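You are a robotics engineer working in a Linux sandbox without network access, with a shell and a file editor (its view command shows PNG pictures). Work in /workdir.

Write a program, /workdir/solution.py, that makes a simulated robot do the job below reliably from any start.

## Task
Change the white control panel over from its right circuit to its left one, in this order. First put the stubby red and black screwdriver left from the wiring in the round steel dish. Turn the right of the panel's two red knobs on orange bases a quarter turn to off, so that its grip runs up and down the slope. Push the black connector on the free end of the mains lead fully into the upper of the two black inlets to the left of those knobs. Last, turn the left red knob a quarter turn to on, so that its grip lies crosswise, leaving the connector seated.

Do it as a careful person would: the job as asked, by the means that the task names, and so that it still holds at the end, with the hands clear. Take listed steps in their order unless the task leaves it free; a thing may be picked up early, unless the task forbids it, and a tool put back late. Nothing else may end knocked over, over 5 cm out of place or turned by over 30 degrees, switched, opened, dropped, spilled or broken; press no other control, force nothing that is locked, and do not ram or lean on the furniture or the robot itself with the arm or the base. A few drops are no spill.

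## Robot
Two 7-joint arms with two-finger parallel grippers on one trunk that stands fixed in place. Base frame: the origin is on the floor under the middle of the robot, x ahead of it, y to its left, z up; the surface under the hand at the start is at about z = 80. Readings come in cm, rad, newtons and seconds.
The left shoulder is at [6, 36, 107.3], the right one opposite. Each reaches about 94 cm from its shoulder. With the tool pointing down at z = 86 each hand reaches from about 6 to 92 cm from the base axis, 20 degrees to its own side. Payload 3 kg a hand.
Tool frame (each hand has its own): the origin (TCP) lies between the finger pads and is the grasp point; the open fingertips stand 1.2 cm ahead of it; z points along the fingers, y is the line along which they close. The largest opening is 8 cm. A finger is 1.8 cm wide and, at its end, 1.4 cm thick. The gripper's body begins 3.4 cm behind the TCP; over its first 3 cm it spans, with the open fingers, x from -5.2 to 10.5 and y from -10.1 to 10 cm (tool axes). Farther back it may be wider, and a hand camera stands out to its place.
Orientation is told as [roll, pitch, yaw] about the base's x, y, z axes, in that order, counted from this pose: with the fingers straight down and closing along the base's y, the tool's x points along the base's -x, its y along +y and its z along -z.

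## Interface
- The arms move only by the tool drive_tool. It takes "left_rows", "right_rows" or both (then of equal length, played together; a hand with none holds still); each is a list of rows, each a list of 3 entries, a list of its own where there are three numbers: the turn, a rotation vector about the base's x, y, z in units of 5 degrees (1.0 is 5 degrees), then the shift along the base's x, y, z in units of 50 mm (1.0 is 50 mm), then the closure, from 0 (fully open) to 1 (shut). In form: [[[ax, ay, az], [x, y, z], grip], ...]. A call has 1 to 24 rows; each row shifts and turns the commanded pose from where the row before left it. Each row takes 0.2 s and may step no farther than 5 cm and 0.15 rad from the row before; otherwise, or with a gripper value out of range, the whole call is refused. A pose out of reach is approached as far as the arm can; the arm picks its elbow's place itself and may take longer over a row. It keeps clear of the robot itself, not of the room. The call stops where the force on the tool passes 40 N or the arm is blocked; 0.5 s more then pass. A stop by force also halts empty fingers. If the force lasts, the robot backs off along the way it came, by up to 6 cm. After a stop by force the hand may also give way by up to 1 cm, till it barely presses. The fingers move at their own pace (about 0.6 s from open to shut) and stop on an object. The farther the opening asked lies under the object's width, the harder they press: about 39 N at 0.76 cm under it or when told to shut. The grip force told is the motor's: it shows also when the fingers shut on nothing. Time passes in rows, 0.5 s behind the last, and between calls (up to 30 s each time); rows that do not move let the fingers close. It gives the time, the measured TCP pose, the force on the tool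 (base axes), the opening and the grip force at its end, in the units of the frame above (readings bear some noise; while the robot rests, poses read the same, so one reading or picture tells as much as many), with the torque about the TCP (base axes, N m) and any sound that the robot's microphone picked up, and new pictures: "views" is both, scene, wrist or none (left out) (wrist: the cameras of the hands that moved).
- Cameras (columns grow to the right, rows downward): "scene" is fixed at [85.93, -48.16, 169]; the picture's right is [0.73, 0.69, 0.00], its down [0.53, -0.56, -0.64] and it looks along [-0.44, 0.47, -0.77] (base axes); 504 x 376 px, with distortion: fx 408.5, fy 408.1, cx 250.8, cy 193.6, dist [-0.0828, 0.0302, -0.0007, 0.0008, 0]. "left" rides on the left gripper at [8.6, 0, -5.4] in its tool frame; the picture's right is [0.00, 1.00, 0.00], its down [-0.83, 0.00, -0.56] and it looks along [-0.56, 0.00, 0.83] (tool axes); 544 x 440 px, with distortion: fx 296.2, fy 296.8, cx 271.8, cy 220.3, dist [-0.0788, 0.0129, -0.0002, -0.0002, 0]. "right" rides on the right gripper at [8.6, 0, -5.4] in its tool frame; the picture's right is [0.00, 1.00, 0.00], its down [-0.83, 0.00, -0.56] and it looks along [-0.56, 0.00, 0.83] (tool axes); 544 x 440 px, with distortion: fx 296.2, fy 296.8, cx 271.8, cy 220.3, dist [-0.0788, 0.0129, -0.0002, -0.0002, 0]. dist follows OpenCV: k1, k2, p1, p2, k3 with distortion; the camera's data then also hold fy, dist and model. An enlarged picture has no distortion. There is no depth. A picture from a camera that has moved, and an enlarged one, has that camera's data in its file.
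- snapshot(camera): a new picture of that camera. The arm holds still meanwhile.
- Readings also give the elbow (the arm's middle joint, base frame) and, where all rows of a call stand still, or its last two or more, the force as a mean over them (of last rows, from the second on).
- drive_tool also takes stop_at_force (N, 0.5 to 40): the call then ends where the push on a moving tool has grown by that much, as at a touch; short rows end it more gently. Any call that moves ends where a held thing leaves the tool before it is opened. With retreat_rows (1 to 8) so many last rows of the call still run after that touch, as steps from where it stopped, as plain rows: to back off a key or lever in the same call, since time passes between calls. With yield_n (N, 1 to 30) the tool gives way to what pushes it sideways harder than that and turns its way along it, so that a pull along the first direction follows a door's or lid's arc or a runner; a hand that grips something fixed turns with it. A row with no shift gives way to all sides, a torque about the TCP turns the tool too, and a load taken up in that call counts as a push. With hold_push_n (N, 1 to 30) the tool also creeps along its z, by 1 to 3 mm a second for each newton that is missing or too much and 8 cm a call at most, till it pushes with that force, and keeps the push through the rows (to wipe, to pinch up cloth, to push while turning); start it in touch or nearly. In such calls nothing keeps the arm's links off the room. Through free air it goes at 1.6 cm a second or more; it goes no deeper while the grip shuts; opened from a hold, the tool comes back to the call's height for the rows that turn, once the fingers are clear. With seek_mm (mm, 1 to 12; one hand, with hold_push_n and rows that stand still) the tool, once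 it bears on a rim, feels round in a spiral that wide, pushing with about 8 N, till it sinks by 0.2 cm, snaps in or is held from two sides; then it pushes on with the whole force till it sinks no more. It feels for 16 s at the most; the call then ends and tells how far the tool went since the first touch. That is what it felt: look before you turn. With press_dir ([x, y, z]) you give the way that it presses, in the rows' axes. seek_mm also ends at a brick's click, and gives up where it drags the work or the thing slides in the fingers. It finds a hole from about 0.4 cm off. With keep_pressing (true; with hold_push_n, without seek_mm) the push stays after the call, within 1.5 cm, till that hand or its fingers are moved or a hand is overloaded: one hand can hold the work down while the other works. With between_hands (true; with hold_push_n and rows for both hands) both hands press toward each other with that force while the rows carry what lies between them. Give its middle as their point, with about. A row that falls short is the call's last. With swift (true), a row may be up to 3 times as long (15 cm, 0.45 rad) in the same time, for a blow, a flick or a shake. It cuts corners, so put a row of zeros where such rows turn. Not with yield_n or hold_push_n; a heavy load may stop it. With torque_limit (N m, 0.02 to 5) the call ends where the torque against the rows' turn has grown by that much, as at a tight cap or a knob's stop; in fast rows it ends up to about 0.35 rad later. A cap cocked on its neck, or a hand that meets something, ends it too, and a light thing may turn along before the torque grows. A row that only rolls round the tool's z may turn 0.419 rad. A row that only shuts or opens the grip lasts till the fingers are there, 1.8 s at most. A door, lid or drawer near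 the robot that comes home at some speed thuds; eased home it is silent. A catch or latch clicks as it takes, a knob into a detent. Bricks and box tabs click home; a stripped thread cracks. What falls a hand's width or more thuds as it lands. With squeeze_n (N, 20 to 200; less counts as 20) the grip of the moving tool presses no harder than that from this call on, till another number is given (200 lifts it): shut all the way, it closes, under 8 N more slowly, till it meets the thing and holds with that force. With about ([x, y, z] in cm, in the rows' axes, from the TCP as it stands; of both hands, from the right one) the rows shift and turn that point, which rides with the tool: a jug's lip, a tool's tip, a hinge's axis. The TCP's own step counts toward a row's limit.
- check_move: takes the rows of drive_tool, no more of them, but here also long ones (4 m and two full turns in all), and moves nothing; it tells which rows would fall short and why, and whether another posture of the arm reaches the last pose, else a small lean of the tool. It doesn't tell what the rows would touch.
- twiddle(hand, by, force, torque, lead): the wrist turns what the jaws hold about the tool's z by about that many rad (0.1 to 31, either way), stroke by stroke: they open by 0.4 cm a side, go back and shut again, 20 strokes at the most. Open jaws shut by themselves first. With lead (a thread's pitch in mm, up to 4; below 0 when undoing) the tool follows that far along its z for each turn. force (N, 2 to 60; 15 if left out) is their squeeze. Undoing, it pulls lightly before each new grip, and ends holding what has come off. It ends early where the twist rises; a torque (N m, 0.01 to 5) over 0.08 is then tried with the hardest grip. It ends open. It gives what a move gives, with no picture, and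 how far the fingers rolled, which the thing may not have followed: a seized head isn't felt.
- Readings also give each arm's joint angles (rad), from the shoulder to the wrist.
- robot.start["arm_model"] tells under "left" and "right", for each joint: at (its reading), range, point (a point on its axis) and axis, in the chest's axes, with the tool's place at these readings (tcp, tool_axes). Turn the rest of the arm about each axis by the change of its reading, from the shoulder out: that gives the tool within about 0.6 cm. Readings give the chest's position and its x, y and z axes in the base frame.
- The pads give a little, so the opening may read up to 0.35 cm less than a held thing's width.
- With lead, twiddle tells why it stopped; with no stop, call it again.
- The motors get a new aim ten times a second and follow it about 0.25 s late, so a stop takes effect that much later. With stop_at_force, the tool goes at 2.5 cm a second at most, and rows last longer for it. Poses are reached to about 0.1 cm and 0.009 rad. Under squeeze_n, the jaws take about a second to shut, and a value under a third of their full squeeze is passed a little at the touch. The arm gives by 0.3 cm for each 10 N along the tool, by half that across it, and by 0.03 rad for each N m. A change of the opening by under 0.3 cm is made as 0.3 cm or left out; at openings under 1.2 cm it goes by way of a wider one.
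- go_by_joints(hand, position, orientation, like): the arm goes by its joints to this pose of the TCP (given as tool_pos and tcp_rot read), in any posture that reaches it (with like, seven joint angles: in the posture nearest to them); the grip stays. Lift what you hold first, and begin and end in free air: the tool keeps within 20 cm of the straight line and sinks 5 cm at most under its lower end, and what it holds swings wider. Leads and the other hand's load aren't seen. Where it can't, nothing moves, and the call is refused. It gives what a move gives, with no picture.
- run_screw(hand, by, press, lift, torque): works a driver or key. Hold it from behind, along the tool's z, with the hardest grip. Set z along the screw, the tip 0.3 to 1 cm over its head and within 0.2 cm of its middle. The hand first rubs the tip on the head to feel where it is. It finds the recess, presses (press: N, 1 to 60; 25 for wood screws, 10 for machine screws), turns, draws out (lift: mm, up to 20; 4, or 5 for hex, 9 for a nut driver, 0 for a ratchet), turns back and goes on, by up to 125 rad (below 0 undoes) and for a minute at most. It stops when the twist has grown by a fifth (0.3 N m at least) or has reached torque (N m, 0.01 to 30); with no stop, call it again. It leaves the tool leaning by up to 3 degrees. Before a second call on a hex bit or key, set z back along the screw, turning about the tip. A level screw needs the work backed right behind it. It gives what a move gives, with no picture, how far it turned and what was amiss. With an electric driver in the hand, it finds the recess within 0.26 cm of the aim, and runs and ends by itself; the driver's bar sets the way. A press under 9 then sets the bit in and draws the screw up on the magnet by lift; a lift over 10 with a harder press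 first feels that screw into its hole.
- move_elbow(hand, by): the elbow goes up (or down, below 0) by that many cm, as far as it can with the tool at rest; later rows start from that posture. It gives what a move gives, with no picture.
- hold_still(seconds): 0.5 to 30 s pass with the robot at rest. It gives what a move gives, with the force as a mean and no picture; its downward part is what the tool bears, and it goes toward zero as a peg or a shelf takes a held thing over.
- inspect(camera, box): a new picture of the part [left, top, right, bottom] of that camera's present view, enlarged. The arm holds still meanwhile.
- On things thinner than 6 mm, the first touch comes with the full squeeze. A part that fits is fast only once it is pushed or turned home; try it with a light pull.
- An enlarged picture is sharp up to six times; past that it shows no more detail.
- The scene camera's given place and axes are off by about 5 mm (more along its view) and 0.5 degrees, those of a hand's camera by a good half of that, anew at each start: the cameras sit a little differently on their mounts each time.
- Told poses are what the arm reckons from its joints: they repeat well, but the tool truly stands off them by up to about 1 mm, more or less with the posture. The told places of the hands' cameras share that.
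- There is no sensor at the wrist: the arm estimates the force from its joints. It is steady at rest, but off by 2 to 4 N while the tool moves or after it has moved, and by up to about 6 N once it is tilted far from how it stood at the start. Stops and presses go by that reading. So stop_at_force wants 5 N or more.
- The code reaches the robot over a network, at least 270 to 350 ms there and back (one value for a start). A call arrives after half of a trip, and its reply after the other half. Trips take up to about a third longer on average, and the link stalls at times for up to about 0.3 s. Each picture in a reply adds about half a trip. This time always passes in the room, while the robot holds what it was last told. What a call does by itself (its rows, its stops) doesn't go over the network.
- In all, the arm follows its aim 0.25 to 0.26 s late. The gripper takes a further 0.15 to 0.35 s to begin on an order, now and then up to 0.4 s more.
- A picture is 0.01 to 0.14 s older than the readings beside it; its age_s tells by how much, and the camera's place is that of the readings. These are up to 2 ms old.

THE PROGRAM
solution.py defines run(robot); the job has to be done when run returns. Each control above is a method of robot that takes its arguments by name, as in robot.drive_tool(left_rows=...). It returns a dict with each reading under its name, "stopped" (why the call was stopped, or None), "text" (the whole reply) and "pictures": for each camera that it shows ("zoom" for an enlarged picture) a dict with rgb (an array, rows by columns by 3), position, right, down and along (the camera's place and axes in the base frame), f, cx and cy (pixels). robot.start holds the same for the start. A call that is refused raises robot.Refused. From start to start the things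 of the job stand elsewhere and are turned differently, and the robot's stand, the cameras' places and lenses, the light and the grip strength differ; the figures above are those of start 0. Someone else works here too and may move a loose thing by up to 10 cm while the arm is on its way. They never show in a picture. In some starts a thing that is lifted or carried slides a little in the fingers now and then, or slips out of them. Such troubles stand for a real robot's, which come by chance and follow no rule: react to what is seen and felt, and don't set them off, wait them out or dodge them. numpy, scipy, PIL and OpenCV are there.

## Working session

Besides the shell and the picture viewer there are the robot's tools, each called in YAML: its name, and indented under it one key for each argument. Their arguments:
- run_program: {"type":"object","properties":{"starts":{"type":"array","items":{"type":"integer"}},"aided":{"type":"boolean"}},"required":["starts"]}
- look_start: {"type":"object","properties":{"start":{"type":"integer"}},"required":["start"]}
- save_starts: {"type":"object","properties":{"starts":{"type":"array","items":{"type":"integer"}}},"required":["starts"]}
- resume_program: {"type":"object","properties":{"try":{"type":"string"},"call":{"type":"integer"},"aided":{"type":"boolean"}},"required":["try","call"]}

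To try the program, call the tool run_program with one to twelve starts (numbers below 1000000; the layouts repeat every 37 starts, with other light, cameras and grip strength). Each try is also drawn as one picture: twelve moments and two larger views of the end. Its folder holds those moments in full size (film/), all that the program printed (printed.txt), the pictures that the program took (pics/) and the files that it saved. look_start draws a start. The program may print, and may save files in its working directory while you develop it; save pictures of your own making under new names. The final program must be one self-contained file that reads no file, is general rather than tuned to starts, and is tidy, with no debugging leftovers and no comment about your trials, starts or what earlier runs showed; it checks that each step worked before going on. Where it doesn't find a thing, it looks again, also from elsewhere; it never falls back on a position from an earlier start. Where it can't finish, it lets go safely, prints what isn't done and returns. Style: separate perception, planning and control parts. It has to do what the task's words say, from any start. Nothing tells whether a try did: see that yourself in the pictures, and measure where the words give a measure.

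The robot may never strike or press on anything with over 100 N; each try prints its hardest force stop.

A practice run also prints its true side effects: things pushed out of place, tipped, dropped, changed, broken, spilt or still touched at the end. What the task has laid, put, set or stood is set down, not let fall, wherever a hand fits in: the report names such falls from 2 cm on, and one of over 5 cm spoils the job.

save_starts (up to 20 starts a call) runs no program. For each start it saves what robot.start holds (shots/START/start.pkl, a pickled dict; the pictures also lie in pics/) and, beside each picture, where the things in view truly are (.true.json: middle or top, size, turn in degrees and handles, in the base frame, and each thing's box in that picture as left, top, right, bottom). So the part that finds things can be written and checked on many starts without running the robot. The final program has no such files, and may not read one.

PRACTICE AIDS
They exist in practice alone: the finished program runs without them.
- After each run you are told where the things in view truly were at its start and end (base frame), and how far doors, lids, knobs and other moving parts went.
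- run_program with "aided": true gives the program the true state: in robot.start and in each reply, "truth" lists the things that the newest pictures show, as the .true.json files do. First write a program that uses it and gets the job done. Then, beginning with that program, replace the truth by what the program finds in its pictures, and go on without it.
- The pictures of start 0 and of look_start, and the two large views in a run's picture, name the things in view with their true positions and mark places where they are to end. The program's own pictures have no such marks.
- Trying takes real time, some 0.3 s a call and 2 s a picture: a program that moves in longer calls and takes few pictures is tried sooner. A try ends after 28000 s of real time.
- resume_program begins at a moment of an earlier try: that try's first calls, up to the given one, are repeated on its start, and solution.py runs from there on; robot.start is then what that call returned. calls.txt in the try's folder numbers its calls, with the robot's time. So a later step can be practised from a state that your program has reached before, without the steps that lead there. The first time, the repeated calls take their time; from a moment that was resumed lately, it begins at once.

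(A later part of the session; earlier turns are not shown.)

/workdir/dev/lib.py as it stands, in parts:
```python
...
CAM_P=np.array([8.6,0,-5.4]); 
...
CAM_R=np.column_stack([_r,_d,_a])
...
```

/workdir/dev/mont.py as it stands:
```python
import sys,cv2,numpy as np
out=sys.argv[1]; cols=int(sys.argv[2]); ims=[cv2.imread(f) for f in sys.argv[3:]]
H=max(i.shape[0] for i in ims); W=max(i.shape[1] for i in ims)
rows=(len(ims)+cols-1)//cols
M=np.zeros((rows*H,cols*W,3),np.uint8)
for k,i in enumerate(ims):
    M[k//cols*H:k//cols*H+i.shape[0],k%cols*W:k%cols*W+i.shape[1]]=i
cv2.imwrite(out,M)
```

run_program:
  starts: [0,4,8,13,16,22]
  aided: true

```text
start 0: the program ran to its end; ended at 30 s after 21 calls; force stops 0; side effects: none; picture: runs/010_start0/film.png
truly, at the start (base frame, cm): stubby screwdriver middle [24.4, -9.1, 81.6], turned 99.0 degrees; steel parts dish middle [28.9, -32.8, 82.1], turned 91.0 degrees; right isolator knob middle [74.1, -22.6, 100.6], turned to 90.0 degrees (shut 0.0, open 90.0); mains lead connector middle [47.8, 24.4, 81.0], turned 0.0 degrees; upper power inlet middle [77.4, -4.9, 99.6], turned -90.0 degrees; left isolator knob middle [74.0, -14.3, 100.6], turned to 0.0 degrees (shut 0.0, open 90.0); first selector knob middle [80.0, 3.6, 105.3], turned to 0.0 degrees (shut 0.0, open 45.0); first breaker switch middle [85.2, 4.4, 109.5], turned to -0.0 degrees (shut 0.0, open 76.0); second breaker switch middle [85.2, 2.6, 109.5], turned to -0.0 degrees (shut 0.0, open 76.0); third breaker switch middle [85.2, 0.8, 109.5], turned to -0.0 degrees (shut 0.0, open 76.0); fourth breaker switch middle [85.2, -1.0, 109.5], turned to -0.0 degrees (shut 0.0, open 76.0); second selector knob middle [80.0,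 -3.1, 105.3], turned to 0.0 degrees (shut 0.0, open 45.0); fifth breaker switch middle [85.2, -2.8, 109.5], turned to -0.0 degrees (shut 0.0, open 76.0); sixth breaker switch middle [85.2, -4.6, 109.5], turned to -0.0 degrees (shut 0.0, open 76.0); seventh breaker switch middle [85.2, -6.4, 109.5], turned to -0.0 degrees (shut 0.0, open 76.0); fifth selector knob middle [80.0, -23.2, 105.3], turned to 0.0 degrees (shut 0.0, open 45.0)
truly, at the end (base frame, cm): stubby screwdriver middle [24.4, -9.1, 81.6], turned 99.0 degrees; steel parts dish middle [28.9, -32.8, 82.1], turned 91.0 degrees; right isolator knob middle [74.1, -22.6, 100.6], turned to 90.0 degrees (shut 0.0, open 90.0); mains lead connector middle [47.8, 24.4, 81.0], turned 0.0 degrees; upper power inlet middle [77.4, -4.9, 99.6], turned -90.0 degrees; left isolator knob middle [74.0, -14.3, 100.6], turned to 0.0 degrees (shut 0.0, open 90.0); mains lead plug middle [53.3, 55.0, 82.5], turned -90.0 degrees; bench socket knob middle [57.0, 47.5, 83.2], turned to 45.0 degrees (shut -45.0, open 45.0); steel armature plate middle [68.6, -15.1, 92.0], turned -90.0 degrees; fuse test button middle [69.8, 50.0, 87.6], slid to -0.0 (shut 0.0, open 0.4); sponge middle [50.0, 65.0, 81.6]
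truly, parts that move: right isolator knob turns from 0 (shut) to 90 (open) degrees: 90 at the start, 90 to 90 on the way, 90 at the end; left isolator knob turns from 0 (shut) to 90 (open) degrees: 0 at the start, 0 to 0 on the way, 0 at the end; first selector knob turns from 0 (shut) to 45 (open) degrees: 0 at the start, 0 to 0 on the way, 0 at the end; first breaker switch turns from 0 (shut) to 76 (open) degrees: -0 at the start, -0 to -0 on the way, -0 at the end; second breaker switch turns from 0 (shut) to 76 (open) degrees: -0 at the start, -0 to -0 on the way, -0 at the end; third breaker switch turns from 0 (shut) to 76 (open) degrees: -0 at the start, -0 to -0 on the way, -0 at the end; fourth breaker switch turns from 0 (shut) to 76 (open) degrees: -0 at the start, -0 to -0 on the way, -0 at the end; second selector knob turns from 0 (shut) to 45 (open) degrees: 0 at the start, 0 to 0 on the way, 0 at the end
left at [ 42.15  45.06 120.09] err [0.15 0.06 0.09] 0.006 F [0.1, 0.5, 0.2] J [0.054, -0.607, -0.227, 2.3, -0.131, 1.44, -0.122]
right at [ 68.8   -9.98 120.18] err [-0.03 -0.08  0.09] 0.003 F [-1.2, -0.2, 0.0] J [0.227, 0.3, 0.225, 1.382, -0.143, 1.316, 0.464]
right at [ 73.45 -18.95 113.5 ] err [ 0.06  0.14 -0.13] 0.006 F [-1.2, -1.6, 1.6] J [-0.082, 0.342, 0.257, 1.546, 0.463, 1.121, -0.047]
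right at [ 76.4  -11.38 113.97] err [-2.51 -6.48 -0.35] 0.304 F [0.8, -0.1, 0.5] J [0.183, 0.874, 0.206, 0.583, 0.113, 1.728, 0.325]
right at [ 25.14  -9.03 110.75] err [ 0.03  0.07 -0.02] 0.009 F [1.1, -1.0, 2.0] J [0.349, -0.567, 0.374, 2.457, 0.422, 1.567, 0.559]
right at [25.11 -9.15 98.75] err [-0.   -0.05 -0.02] 0.007 F [0.2, -1.3, 2.3] J [0.354, -0.422, 0.445, 2.662, 0.473, 1.227, 0.492]
right at [ 32.76 -32.79 103.21] err [-0.07  0.01  0.02] 0.009 F [2.1, -0.4, 1.3] J [0.045, -0.581, 0.04, 2.69, 0.059, 1.429, 0.056]

start 4: the program ran to its end; ended at 23 s after 21 calls; force stops 0; side effects: none; picture: runs/010_start4/film.png
truly, at the start (base frame, cm): stubby screwdriver middle [39.6, 10.9, 81.6], turned -82.0 degrees; steel parts dish middle [49.0, -19.1, 82.1], turned -144.0 degrees; right isolator knob middle [84.1, -7.6, 100.6], turned to 90.0 degrees (shut 0.0, open 90.0); mains lead connector middle [57.8, 39.4, 81.0], turned 0.0 degrees; upper power inlet middle [87.4, 10.1, 99.6], turned -90.0 degrees; left isolator knob middle [84.0, 0.7, 100.6], turned to 0.0 degrees (shut 0.0, open 90.0); fifth selector knob middle [90.0, -8.2, 105.3], turned to 0.0 degrees (shut 0.0, open 45.0); fourth selector knob middle [90.0, -1.5, 105.3], turned to 0.0 degrees (shut 0.0, open 45.0); supply changeover knob middle [86.0, -17.1, 90.5], turned to -45.0 degrees (shut -45.0, open 45.0)
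truly, at the end (base frame, cm): stubby screwdriver middle [39.6, 10.9, 81.6], turned -82.0 degrees; steel parts dish middle [49.0, -19.1, 82.1], turned -144.0 degrees; right isolator knob middle [84.1, -7.6, 100.6], turned to 90.0 degrees (shut 0.0, open 90.0); mains lead connector middle [57.8, 39.4, 81.0], turned 0.0 degrees; upper power inlet middle [87.4, 10.1, 99.6], turned -90.0 degrees; left isolator knob middle [84.0, 0.7, 100.6], turned to 0.0 degrees (shut 0.0, open 90.0); steel armature plate middle [78.6, -0.1, 92.0], turned -90.0 degrees; fifth selector knob middle [90.0, -8.2, 105.3], turned to 0.0 degrees (shut 0.0, open 45.0); fourth selector knob middle [90.0, -1.5, 105.3], turned to 0.0 degrees (shut 0.0, open 45.0); third selector knob middle [90.0, 5.2, 105.3], turned to 0.0 degrees (shut 0.0, open 45.0)
truly, parts that move: right isolator knob turns from 0 (shut) to 90 (open) degrees: 90 at the start, 90 to 90 on the way, 90 at the end; left isolator knob turns from 0 (shut) to 90 (open) degrees: 0 at the start, 0 to 0 on the way, 0 at the end; fifth selector knob turns from 0 (shut) to 45 (open) degrees: 0 at the start, 0 to 0 on the way, 0 at the end; fourth selector knob turns from 0 (shut) to 45 (open) degrees: 0 at the start, 0 to 0 on the way, 0 at the end; supply changeover knob turns from -45 (shut) to 45 (open) degrees: -45 at the start, -45 to -45 on the way, -45 at the end; first selector knob turns from 0 (shut) to 45 (open) degrees: 0 at the start, 0 to 0 on the way, 0 at the end; third selector knob turns from 0 (shut) to 45 (open) degrees: 0 at the start, 0 to 0 on the way, 0 at the end; second selector knob turns from 0 (shut) to 45 (open) degrees: 0 at the start, 0 to 0 on the way, 0 at the end
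left at [ 42.02  44.98 119.92] err [ 0.02 -0.02 -0.08] 0.006 F [0.9, -1.4, -1.3] J [-0.038, -0.604, -0.159, 2.311, -0.086, 1.433, -0.155]
right at [ 68.12  -0.68 118.29] err [-10.71  -5.78  -1.8 ] 0.259 F [-0.7, 0.8, 1.2] J [0.45, 0.874, 0.185, 0.431, -0.098, 1.918, 0.545]
right at [ 77.05  -2.82 115.34] err [-6.34  1.27  1.71] 0.227 F [0.1, 1.8, 1.1] J [0.29, 0.929, 0.241, 0.497, 0.082, 1.583, 0.412]
right at [ 77.05  -2.77 115.34] err [-11.86 -12.87   1.02] 0.442 F [0.3, 1.5, 1.2] J [0.291, 0.934, 0.241, 0.487, 0.08, 1.587, 0.412]
right at [ 40.35  10.9  110.77] err [0.04 0.   0.  ] 0.005 F [1.2, 0.3, 0.5] J [0.44, 0.265, 0.454, 1.639, 0.19, 1.517, 0.86]
right at [40.31 10.9  98.73] err [-0.    0.   -0.04] 0.003 F [0.6, 1.9, 1.5] J [0.456, 0.365, 0.438, 1.819, 0.166, 1.253, 0.813]
right at [ 52.9  -19.09 103.29] err [-0.03  0.01  0.1 ] 0.004 F [0.5, 2.7, 1.0] J [0.105, 0.124, 0.202, 1.972, 0.099, 1.433, 0.276]

start 8: the program ran to its end; ended at 25 s after 21 calls; force stops 0; side effects: none; picture: runs/010_start8/film.png
truly, at the start (base frame, cm): stubby screwdriver middle [32.7, -5.5, 81.6], turned -133.0 degrees; steel parts dish middle [30.5, -23.2, 82.1], turned -68.0 degrees; right isolator knob middle [74.1, -17.6, 100.6], turned to 90.0 degrees (shut 0.0, open 90.0); mains lead connector middle [47.8, 29.4, 81.0], turned 0.0 degrees; upper power inlet middle [77.4, 0.1, 99.6], turned -90.0 degrees; left isolator knob middle [74.0, -9.3, 100.6], turned to 0.0 degrees (shut 0.0, open 90.0); first selector knob middle [80.0, 8.6, 105.3], turned to 0.0 degrees (shut 0.0, open 45.0); first breaker switch middle [85.2, 9.4, 109.5], turned to -0.0 degrees (shut 0.0, open 76.0); second breaker switch middle [85.2, 7.6, 109.5], turned to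 -0.0 degrees (shut 0.0, open 76.0); third breaker switch middle [85.2, 5.8, 109.5], turned to -0.0 degrees (shut 0.0, open 76.0); fourth breaker switch middle [85.2, 4.0, 109.5], turned to -0.0 degrees (shut 0.0, open 76.0); second selector knob middle [80.0, 1.9, 105.3], turned to 0.0 degrees (shut 0.0, open 45.0); fifth breaker switch middle [85.2, 2.2, 109.5], turned to -0.0 degrees (shut 0.0, open 76.0); sixth breaker switch middle [85.2, 0.4, 109.5], turned to -0.0 degrees (shut 0.0, open 76.0); seventh breaker switch middle [85.2, -1.4, 109.5], turned to -0.0 degrees (shut 0.0, open 76.0); eighth breaker switch middle [85.2, -3.2, 109.5], turned to -0.0 degrees (shut 0.0, open 76.0)
truly, at the end (base frame, cm): stubby screwdriver middle [32.7, -5.5, 81.6], turned -133.0 degrees; steel parts dish middle [30.5, -23.2, 82.1], turned -68.0 degrees; right isolator knob middle [74.1, -17.6, 100.6], turned to 90.0 degrees (shut 0.0, open 90.0); mains lead connector middle [47.8, 29.4, 81.0], turned 0.0 degrees; upper power inlet middle [77.4, 0.1, 99.6], turned -90.0 degrees; left isolator knob middle [74.0, -9.3, 100.6], turned to 0.0 degrees (shut 0.0, open 90.0); steel armature plate middle [68.6, -10.1, 92.0], turned -90.0 degrees; bench socket knob middle [57.0, 52.5, 83.2], turned to 45.0 degrees (shut -45.0, open 45.0); mains lead plug middle [53.3, 60.0, 82.5], turned -90.0 degrees; fuse test button middle [69.8, 55.0, 87.6], slid to -0.0 (shut 0.0, open 0.4)
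truly, parts that move: right isolator knob turns from 0 (shut) to 90 (open) degrees: 90 at the start, 90 to 90 on the way, 90 at the end; left isolator knob turns from 0 (shut) to 90 (open) degrees: 0 at the start, 0 to 0 on the way, 0 at the end; first selector knob turns from 0 (shut) to 45 (open) degrees: 0 at the start, 0 to 0 on the way, 0 at the end; first breaker switch turns from 0 (shut) to 76 (open) degrees: -0 at the start, -0 to -0 on the way, -0 at the end; second breaker switch turns from 0 (shut) to 76 (open) degrees: -0 at the start, -0 to -0 on the way, -0 at the end; third breaker switch turns from 0 (shut) to 76 (open) degrees: -0 at the start, -0 to -0 on the way, -0 at the end; fourth breaker switch turns from 0 (shut) to 76 (open) degrees: -0 at the start, -0 to -0 on the way, -0 at the end; second selector knob turns from 0 (shut) to 45 (open) degrees: 0 at the start, 0 to 0 on the way, 0 at the end
left at [ 41.95  44.96 120.02] err [-0.05 -0.04  0.02] 0.004 F [0.0, -0.6, -0.9] J [0.035, -0.613, -0.213, 2.309, -0.12, 1.436, -0.126]
right at [ 68.86  -4.88 120.07] err [ 0.03  0.02 -0.02] 0.009 F [-1.1, 0.0, -0.5] J [0.297, 0.4, 0.246, 1.239, -0.178, 1.375, 0.539]
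right at [ 73.47 -14.04 113.63] err [ 0.08  0.05 -0.  ] 0.006 F [-2.2, 0.2, 1.2] J [-0.056, 0.375, 0.318, 1.513, 0.428, 1.086, 0.037]
right at [ 76.08  -7.26 113.94] err [-2.83 -7.36 -0.38] 0.332 F [-1.4, -0.1, 0.0] J [0.232, 0.927, 0.246, 0.503, 0.086, 1.714, 0.384]
right at [ 33.37  -5.46 110.78] err [-0.04  0.04  0.01] 0.005 F [-0.2, 0.8, 1.5] J [0.29, -0.286, 0.389, 2.229, 0.344, 1.51, 0.567]
right at [33.44 -5.51 98.78] err [ 0.03 -0.01  0.01] 0.005 F [0.4, -0.7, 0.5] J [0.295, -0.138, 0.426, 2.41, 0.344, 1.196, 0.532]
right at [ 34.38 -23.21 103.16] err [-0.05 -0.01 -0.03] 0.002 F [-0.7, 0.2, 0.6] J [0.145, -0.457, 0.187, 2.588, 0.201, 1.395, 0.222]

start 13: the program ran to its end; ended at 28 s after 21 calls; force stops 0; side effects: none; picture: runs/010_start13/film.png
truly, at the start (base frame, cm): stubby screwdriver middle [32.5, 6.2, 81.6], turned -54.0 degrees; steel parts dish middle [41.9, -15.8, 82.1], turned -104.0 degrees; right isolator knob middle [79.1, -12.6, 100.6], turned to 90.0 degrees (shut 0.0, open 90.0); mains lead connector middle [52.8, 34.4, 81.0], turned 0.0 degrees; upper power inlet middle [82.4, 5.1, 99.6], turned -90.0 degrees; left isolator knob middle [79.0, -4.3, 100.6], turned to 0.0 degrees (shut 0.0, open 90.0); fifth selector knob middle [85.0, -13.2, 105.3], turned to 0.0 degrees (shut 0.0, open 45.0); first selector knob middle [85.0, 13.6, 105.3], turned to 0.0 degrees (shut 0.0, open 45.0); fourth selector knob middle [85.0, -6.5, 105.3], turned to 0.0 degrees (shut 0.0, open 45.0); steel armature plate middle [73.6, -5.1, 92.0], turned -90.0 degrees; second selector knob middle [85.0, 6.9, 105.3], turned to 0.0 degrees (shut 0.0, open 45.0); first breaker switch middle [90.2, 14.4, 109.5], turned to -0.0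 degrees (shut 0.0, open 76.0); second breaker switch middle [90.2, 12.6, 109.5], turned to -0.0 degrees (shut 0.0, open 76.0); third selector knob middle [85.0, 0.2, 105.3], turned to 0.0 degrees (shut 0.0, open 45.0); third breaker switch middle [90.2, 10.8, 109.5], turned to -0.0 degrees (shut 0.0, open 76.0); earth leakage switch middle [90.2, -7.5, 109.5], turned to -0.0 degrees (shut 0.0, open 76.0)
truly, at the end (base frame, cm): stubby screwdriver middle [32.5, 6.2, 81.6], turned -54.0 degrees; steel parts dish middle [41.9, -15.8, 82.1], turned -104.0 degrees; right isolator knob middle [79.1, -12.6, 100.6], turned to 90.0 degrees (shut 0.0, open 90.0); mains lead connector middle [52.8, 34.4, 81.0], turned 0.0 degrees; upper power inlet middle [82.4, 5.1, 99.6], turned -90.0 degrees; left isolator knob middle [79.0, -4.3, 100.6], turned to 0.0 degrees (shut 0.0, open 90.0); steel armature plate middle [73.6, -5.1, 92.0], turned -90.0 degrees; fifth selector knob middle [85.0, -13.2, 105.3], turned to 0.0 degrees (shut 0.0, open 45.0); fourth selector knob middle [85.0, -6.5, 105.3], turned to 0.0 degrees (shut 0.0, open 45.0); third selector knob middle [85.0, 0.2, 105.3], turned to 0.0 degrees (shut 0.0, open 45.0); bench socket knob middle [62.0, 57.5, 83.2], turned to 45.0 degrees (shut -45.0, open 45.0); mains lead middle [56.9, 21.6, 80.5]; mains lead plug middle [58.3, 65.0, 82.5], turned -90.0 degrees
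truly, parts that move: right isolator knob turns from 0 (shut) to 90 (open) degrees: 90 at the start, 90 to 90 on the way, 90 at the end; left isolator knob turns from 0 (shut) to 90 (open) degrees: 0 at the start, 0 to 0 on the way, 0 at the end; fifth selector knob turns from 0 (shut) to 45 (open) degrees: 0 at the start, 0 to 0 on the way, 0 at the end; first selector knob turns from 0 (shut) to 45 (open) degrees: 0 at the start, 0 to 0 on the way, 0 at the end; fourth selector knob turns from 0 (shut) to 45 (open) degrees: 0 at the start, 0 to 0 on the way, 0 at the end; second selector knob turns from 0 (shut) to 45 (open) degrees: 0 at the start, 0 to 0 on the way, 0 at the end; first breaker switch turns from 0 (shut) to 76 (open) degrees: -0 at the start, -0 to -0 on the way, -0 at the end; second breaker switch turns from 0 (shut) to 76 (open) degrees: -0 at the start, -0 to -0 on the way, -0 at the end
left at [ 42.05  44.9  119.97] err [ 0.05 -0.1  -0.03] 0.002 F [-1.7, 1.3, 0.0] J [-0.058, -0.602, -0.138, 2.311, -0.082, 1.429, -0.162]
right at [ 72.97  -0.4  119.85] err [-0.86 -0.5  -0.24] 0.022 F [-0.5, -0.3, 1.0] J [0.461, 0.84, 0.147, 0.501, -0.185, 1.677, 0.518]
right at [ 78.33  -8.94 113.7 ] err [-0.06  0.15  0.07] 0.006 F [-0.8, 0.1, 0.1] J [0.066, 0.607, 0.286, 1.164, 0.339, 1.157, 0.162]
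right at [ 79.48  -5.96 113.64] err [ -4.43 -11.06  -0.68] 0.509 F [1.1, 1.3, 0.1] J [0.215, 0.983, 0.262, 0.466, 0.162, 1.559, 0.342]
right at [ 33.1    6.15 110.83] err [-0.11 -0.05  0.06] 0.006 F [0.0, 1.5, 0.2] J [0.323, -0.016, 0.555, 1.969, 0.311, 1.461, 0.794]
right at [33.3   6.2  98.68] err [ 0.09  0.   -0.09] 0.004 F [0.2, -0.1, 0.9] J [0.346, 0.124, 0.559, 2.143, 0.276, 1.159, 0.764]
right at [ 45.83 -15.7  103.24] err [0.   0.1  0.05] 0.004 F [-0.5, 0.7, 0.3] J [0.094, -0.04, 0.307, 2.176, 0.171, 1.379, 0.335]

start 16: the program ran to its end; ended at 25 s after 21 calls; force stops 0; side effects: none; picture: runs/010_start16/film.png
truly, at the start (base frame, cm): stubby screwdriver middle [51.4, -12.5, 81.6], turned -94.0 degrees; steel parts dish middle [47.2, -32.9, 82.1], turned 34.0 degrees; right isolator knob middle [89.1, -32.6, 100.6], turned to 90.0 degrees (shut 0.0, open 90.0); mains lead connector middle [62.8, 14.4, 81.0], turned 0.0 degrees; upper power inlet middle [92.4, -14.9, 99.6], turned -90.0 degrees; left isolator knob middle [89.0, -24.3, 100.6], turned to 0.0 degrees (shut 0.0, open 90.0); mains lead middle [66.9, 1.6, 80.5]; first selector knob middle [95.0, -6.4, 105.3], turned to 0.0 degrees (shut 0.0, open 45.0)
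truly, at the end (base frame, cm): stubby screwdriver middle [51.4, -12.5, 81.6], turned -94.0 degrees; steel parts dish middle [47.2, -32.9, 82.1], turned 34.0 degrees; right isolator knob middle [89.1, -32.6, 100.6], turned to 90.0 degrees (shut 0.0, open 90.0); mains lead connector middle [62.8, 14.4, 81.0], turned 0.0 degrees; upper power inlet middle [92.4, -14.9, 99.6], turned -90.0 degrees; left isolator knob middle [89.0, -24.3, 100.6], turned to 0.0 degrees (shut 0.0, open 90.0); steel armature plate middle [83.6, -25.1, 92.0], turned -90.0 degrees; supply changeover knob middle [91.0, -42.1, 90.5], turned to -45.0 degrees (shut -45.0, open 45.0); fifth selector knob middle [95.0, -33.2, 105.3], turned to 0.0 degrees (shut 0.0, open 45.0); mains lead middle [66.9, 1.6, 80.5]; fourth selector knob middle [95.0, -26.5, 105.3], turned to 0.0 degrees (shut 0.0, open 45.0)
truly, parts that move: right isolator knob turns from 0 (shut) to 90 (open) degrees: 90 at the start, 90 to 90 on the way, 90 at the end; left isolator knob turns from 0 (shut) to 90 (open) degrees: 0 at the start, 0 to 0 on the way, 0 at the end; first selector knob turns from 0 (shut) to 45 (open) degrees: 0 at the start, 0 to 0 on the way, 0 at the end; fifth selector knob turns from 0 (shut) to 45 (open) degrees: 0 at the start, 0 to 0 on the way, 0 at the end; fourth selector knob turns from 0 (shut) to 45 (open) degrees: 0 at the start, 0 to 0 on the way, 0 at the end; third selector knob turns from 0 (shut) to 45 (open) degrees: 0 at the start, 0 to 0 on the way, 0 at the end; second selector knob turns from 0 (shut) to 45 (open) degrees: 0 at the start, 0 to 0 on the way, 0 at the end; tenth breaker switch turns from 0 (shut) to 76 (open) degrees: -0 at the start, -0 to -0 on the way, -0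 at the end
left at [ 41.93  45.   119.96] err [-0.07  0.   -0.04] 0.008 F [0.7, -0.8, -0.2] J [-0.028, -0.606, -0.164, 2.311, -0.094, 1.435, -0.157]
right at [ 78.75 -21.83 119.18] err [-5.08 -1.93 -0.91] 0.123 F [0.9, -1.2, -0.6] J [0.173, 0.836, 0.072, 0.496, -0.065, 1.763, 0.208]
right at [ 79.88 -22.88 118.33] err [-8.51  6.21  4.7 ] 0.455 F [0.1, -2.0, -0.1] J [0.129, 0.88, 0.098, 0.449, -0.017, 1.749, 0.182]
right at [ 79.84 -22.78 118.42] err [-14.07  -7.88   4.1 ] 0.357 F [-0.3, -2.4, 0.0] J [0.131, 0.874, 0.098, 0.457, -0.017, 1.744, 0.182]
right at [ 51.99 -12.57 110.68] err [-0.12 -0.07 -0.09] 0.004 F [2.3, -2.1, 1.7] J [0.267, 0.113, 0.15, 1.794, 0.14, 1.604, 0.4]
right at [ 52.21 -12.59  98.75] err [ 0.1  -0.09 -0.02] 0.005 F [0.4, -1.6, 0.7] J [0.271, 0.22, 0.152, 1.967, 0.133, 1.332, 0.37]
right at [ 51.12 -32.89 103.18] err [-0.01  0.01 -0.01] 0.006 F [0.6, 0.5, 0.4] J [0.073, 0.0, -0.016, 2.128, 0.03, 1.417, 0.045]

start 22: the program ran to its end; ended at 25 s after 21 calls; force stops 0; side effects: none; picture: runs/010_start22/film.png
truly, at the start (base frame, cm): stubby screwdriver middle [40.8, 14.7, 81.6], turned 122.0 degrees; steel parts dish middle [34.9, -13.5, 82.1], turned -147.0 degrees; right isolator knob middle [74.1, -17.6, 100.6], turned to 90.0 degrees (shut 0.0, open 90.0); mains lead connector middle [47.8, 29.4, 81.0], turned 0.0 degrees; upper power inlet middle [77.4, 0.1, 99.6], turned -90.0 degrees; left isolator knob middle [74.0, -9.3, 100.6], turned to 0.0 degrees (shut 0.0, open 90.0); fifth selector knob middle [80.0, -18.2, 105.3], turned to 0.0 degrees (shut 0.0, open 45.0); fourth selector knob middle [80.0, -11.5, 105.3], turned to 0.0 degrees (shut 0.0, open 45.0); earth leakage switch middle [85.2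, -12.5, 109.5], turned to -0.0 degrees (shut 0.0, open 76.0); first selector knob middle [80.0, 8.6, 105.3], turned to 0.0 degrees (shut 0.0, open 45.0); orange earth leakage test button middle [87.8, -12.4, 111.6], slid to -0.0 (shut 0.0, open 0.2); first breaker switch middle [85.2, 9.4, 109.5], turned to -0.0 degrees (shut 0.0, open 76.0); third selector knob middle [80.0, -4.8, 105.3], turned to 0.0 degrees (shut 0.0, open 45.0); second breaker switch middle [85.2, 7.6, 109.5], turned to -0.0 degrees (shut 0.0, open 76.0); second selector knob middle [80.0, 1.9, 105.3], turned to 0.0 degrees (shut 0.0, open 45.0); third breaker switch middle [85.2, 5.8, 109.5], turned to -0.0 degrees (shut 0.0, open 76.0)
truly, at the end (base frame, cm): stubby screwdriver middle [40.8, 14.7, 81.6], turned 122.0 degrees; steel parts dish middle [34.9, -13.5, 82.1], turned -147.0 degrees; right isolator knob middle [74.1, -17.6, 100.6], turned to 90.0 degrees (shut 0.0, open 90.0); mains lead connector middle [47.8, 29.4, 81.0], turned 0.0 degrees; upper power inlet middle [77.4, 0.1, 99.6], turned -90.0 degrees; left isolator knob middle [74.0, -9.3, 100.6], turned to 0.0 degrees (shut 0.0, open 90.0); steel armature plate middle [68.6, -10.1, 92.0], turned -90.0 degrees; mains lead middle [51.9, 16.6, 80.5]; bench socket knob middle [57.0, 52.5, 83.2], turned to 45.0 degrees (shut -45.0, open 45.0); fourth selector knob middle [80.0, -11.5, 105.3], turned to 0.0 degrees (shut 0.0, open 45.0); mains lead plug middle [53.3, 60.0, 82.5], turned -90.0 degrees; fifth selector knob middle [80.0, -18.2, 105.3], turned to 0.0 degrees (shut 0.0, open 45.0); third selector knob middle [80.0, -4.8, 105.3], turned to 0.0 degrees (shut 0.0, open 45.0); fuse test button middle [69.8, 55.0, 87.6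], slid to -0.0 (shut 0.0, open 0.4); second selector knob middle [80.0, 1.9, 105.3], turned to 0.0 degrees (shut 0.0, open 45.0)
truly, parts that move: right isolator knob turns from 0 (shut) to 90 (open) degrees: 90 at the start, 90 to 90 on the way, 90 at the end; left isolator knob turns from 0 (shut) to 90 (open) degrees: 0 at the start, 0 to 0 on the way, 0 at the end; fifth selector knob turns from 0 (shut) to 45 (open) degrees: 0 at the start, 0 to 0 on the way, 0 at the end; fourth selector knob turns from 0 (shut) to 45 (open) degrees: 0 at the start, 0 to 0 on the way, 0 at the end; earth leakage switch turns from 0 (shut) to 76 (open) degrees: -0 at the start, -0 to -0 on the way, -0 at the end; first selector knob turns from 0 (shut) to 45 (open) degrees: 0 at the start, 0 to 0 on the way, 0 at the end; orange earth leakage test button slides from 0 (shut) to 2 (open) mm: -0 at the start, -0 to -0 on the way, -0 at the end; first breaker switch turns from 0 (shut) to 76 (open) degrees: -0 at the start, -0 to -0 on the way, -0 at the end
left at [ 41.97  45.08 120.01] err [-0.03  0.08  0.01] 0.005 F [0.9, 1.0, -0.6] J [-0.033, -0.604, -0.164, 2.307, -0.089, 1.433, -0.157]
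right at [ 68.89  -4.89 120.19] err [0.06 0.01 0.1 ] 0.004 F [-0.8, -0.4, -0.2] J [0.302, 0.396, 0.239, 1.244, -0.175, 1.368, 0.538]
right at [ 73.42 -14.02 113.51] err [ 0.03  0.07 -0.12] 0.004 F [-2.0, 1.4, 0.0] J [-0.047, 0.37, 0.309, 1.52, 0.426, 1.079, 0.037]
right at [ 76.06  -7.29 114.  ] err [-2.85 -7.39 -0.32] 0.337 F [-1.6, -0.4, -0.3] J [0.234, 0.925, 0.234, 0.506, 0.098, 1.712, 0.375]
right at [ 41.52  14.68 110.76] err [ 0.01 -0.02 -0.01] 0.005 F [-1.8, -1.2, -2.6] J [0.555, 0.391, 0.38, 1.457, 0.176, 1.564, 0.908]
right at [41.48 14.84 98.77] err [-0.03  0.14  0.  ] 0.005 F [-2.0, -0.7, -1.7] J [0.564, 0.473, 0.367, 1.648, 0.159, 1.304, 0.853]
right at [ 38.84 -13.51 103.16] err [ 0.01 -0.01 -0.03] 0.007 F [-2.0, 0.0, -2.7] J [0.293, -0.202, 0.211, 2.358, 0.234, 1.342, 0.391]
```

```bash
cd /workdir/runs; python3 ../dev/mont.py ../viz/m.png 3 010_start0/survey_right.png 010_start4/survey_right.png 010_start13/survey_left.png 010_start8/panel0.png 010_start22/sd.png 010_start16/dish.png; python3 ../dev/mont.py ../viz/m2.png 3 010_start{0,4,8,13,16,22}/fing_left.png 010_start{0,4,22}/fing_right.png
```

```text
(no output)
```

View /workdir/viz/m.png

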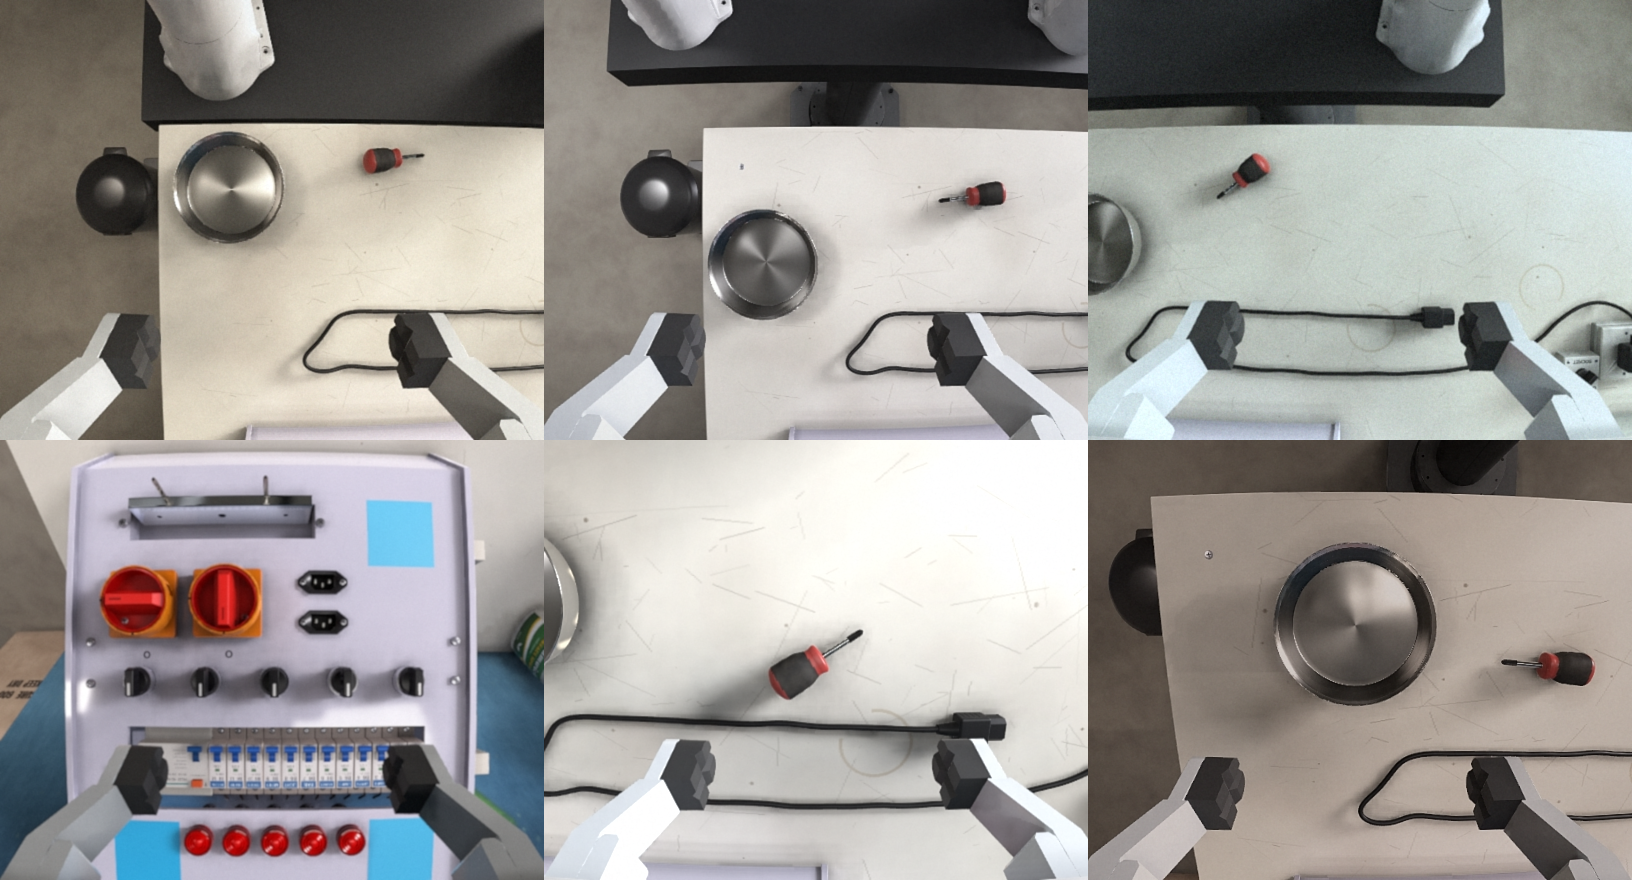

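View /workdir/viz/m2.png

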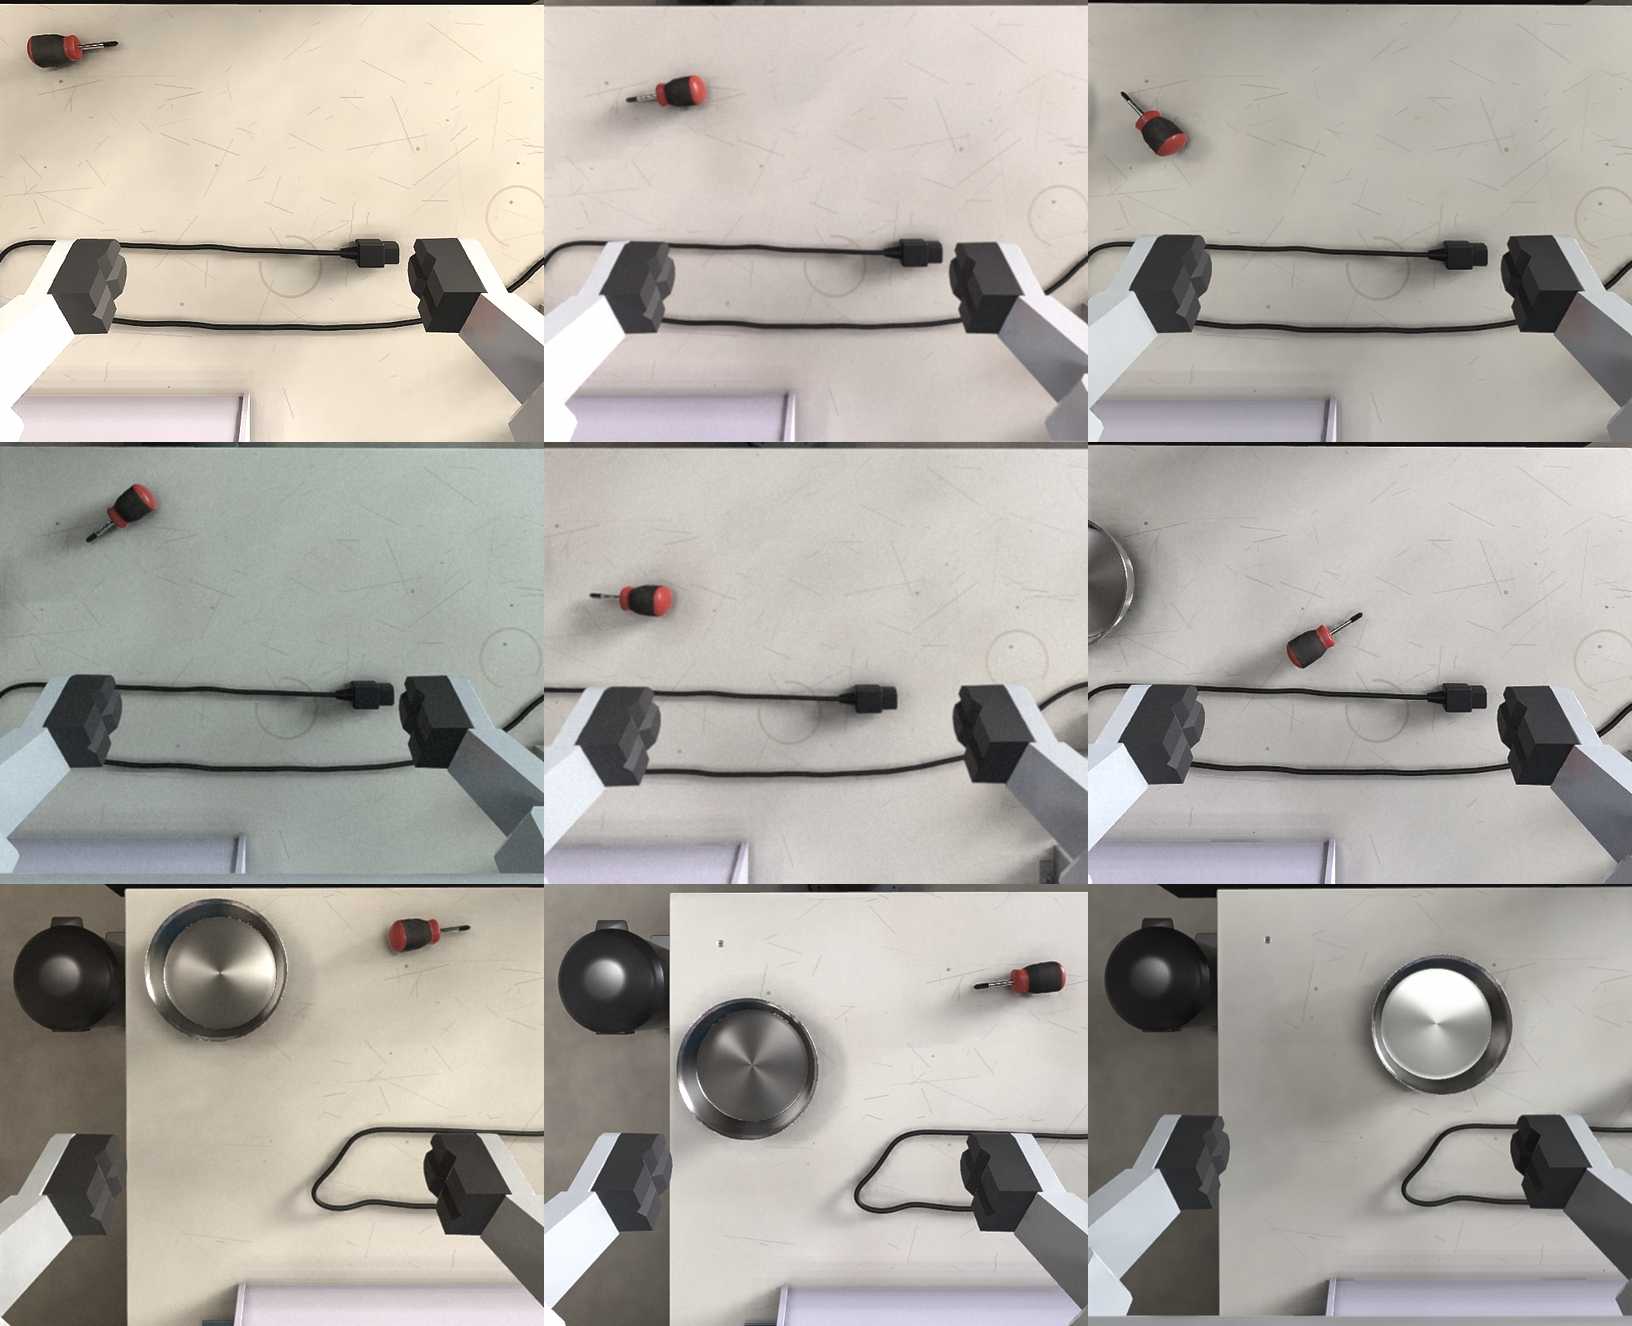

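```bash
cd /workdir; cat > dev/v1.py <<'E'
import sys; sys.path.insert(0,'dev')
from lib import *
out=[]
for f in ['runs/010_start0/fing_left','runs/010_start22/fing_left']:
    p,l=pickle.load(open(f+'.pkl','rb')); print({k:v for k,v in p.items() if k!='rgb'},l['left_width'])
    im=p['rgb'][...,::-1]; y0=225
    for x0 in (20,395):
        c=cv2.resize(im[y0:y0+130,x0:x0+130],None,fx=5,fy=5,interpolation=cv2.INTER_CUBIC)
        c=np.clip(255*(c/255.)**0.6,0,255).astype(np.uint8)
        def pr(X):
            v=CAM_R.T@(np.array(X)-CAM_P); return (int((v[0]/v[2]*p['f']+p['cx']-x0+.5)*5),int((v[1]/v[2]*p['f']+p['cy']-y0+.5)*5))
        s=-1 if x0<100 else 1
        V={(a,b_,c_):pr([.9*a,s*(4+b_),[-.6,1.2][c_]]) for a in(-1,1) for b_ in(0,1) for c_ in(0,1)}
        for k in V:
            for m in V:
                if sum(i!=j for i,j in zip(k,m))==1: cv2.line(c,V[k],V[m],(0,255,0),1)
        out.append(c)
cv2.imwrite('viz/m.png',np.vstack([np.hstack(out[:2]),np.hstack(out[2:])]))
E
python3 dev/v1.py
```

```text
{'position': array([ 33.42,  13.27, 123.97]), 'right': array([-0.002 ,  1.    , -0.0037]), 'down': array([1.e+00, 2.e-03, 3.e-04]), 'along': array([ 3.0e-04, -3.7e-03, -1.0e+00]), 'f': 376.4, 'cx': 271.4, 'cy': 127.9, 'age_s': 0.127} 8.01
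{'position': array([ 33.45,  18.05, 124.03]), 'right': array([ 0.0011,  1.    , -0.0033]), 'down': array([ 1.0e+00, -1.1e-03,  4.0e-04]), 'along': array([ 4.0e-04, -3.3e-03, -1.0e+00]), 'f': 376.4, 'cx': 271.4, 'cy': 127.9, 'age_s': 0.042} 8.01
```

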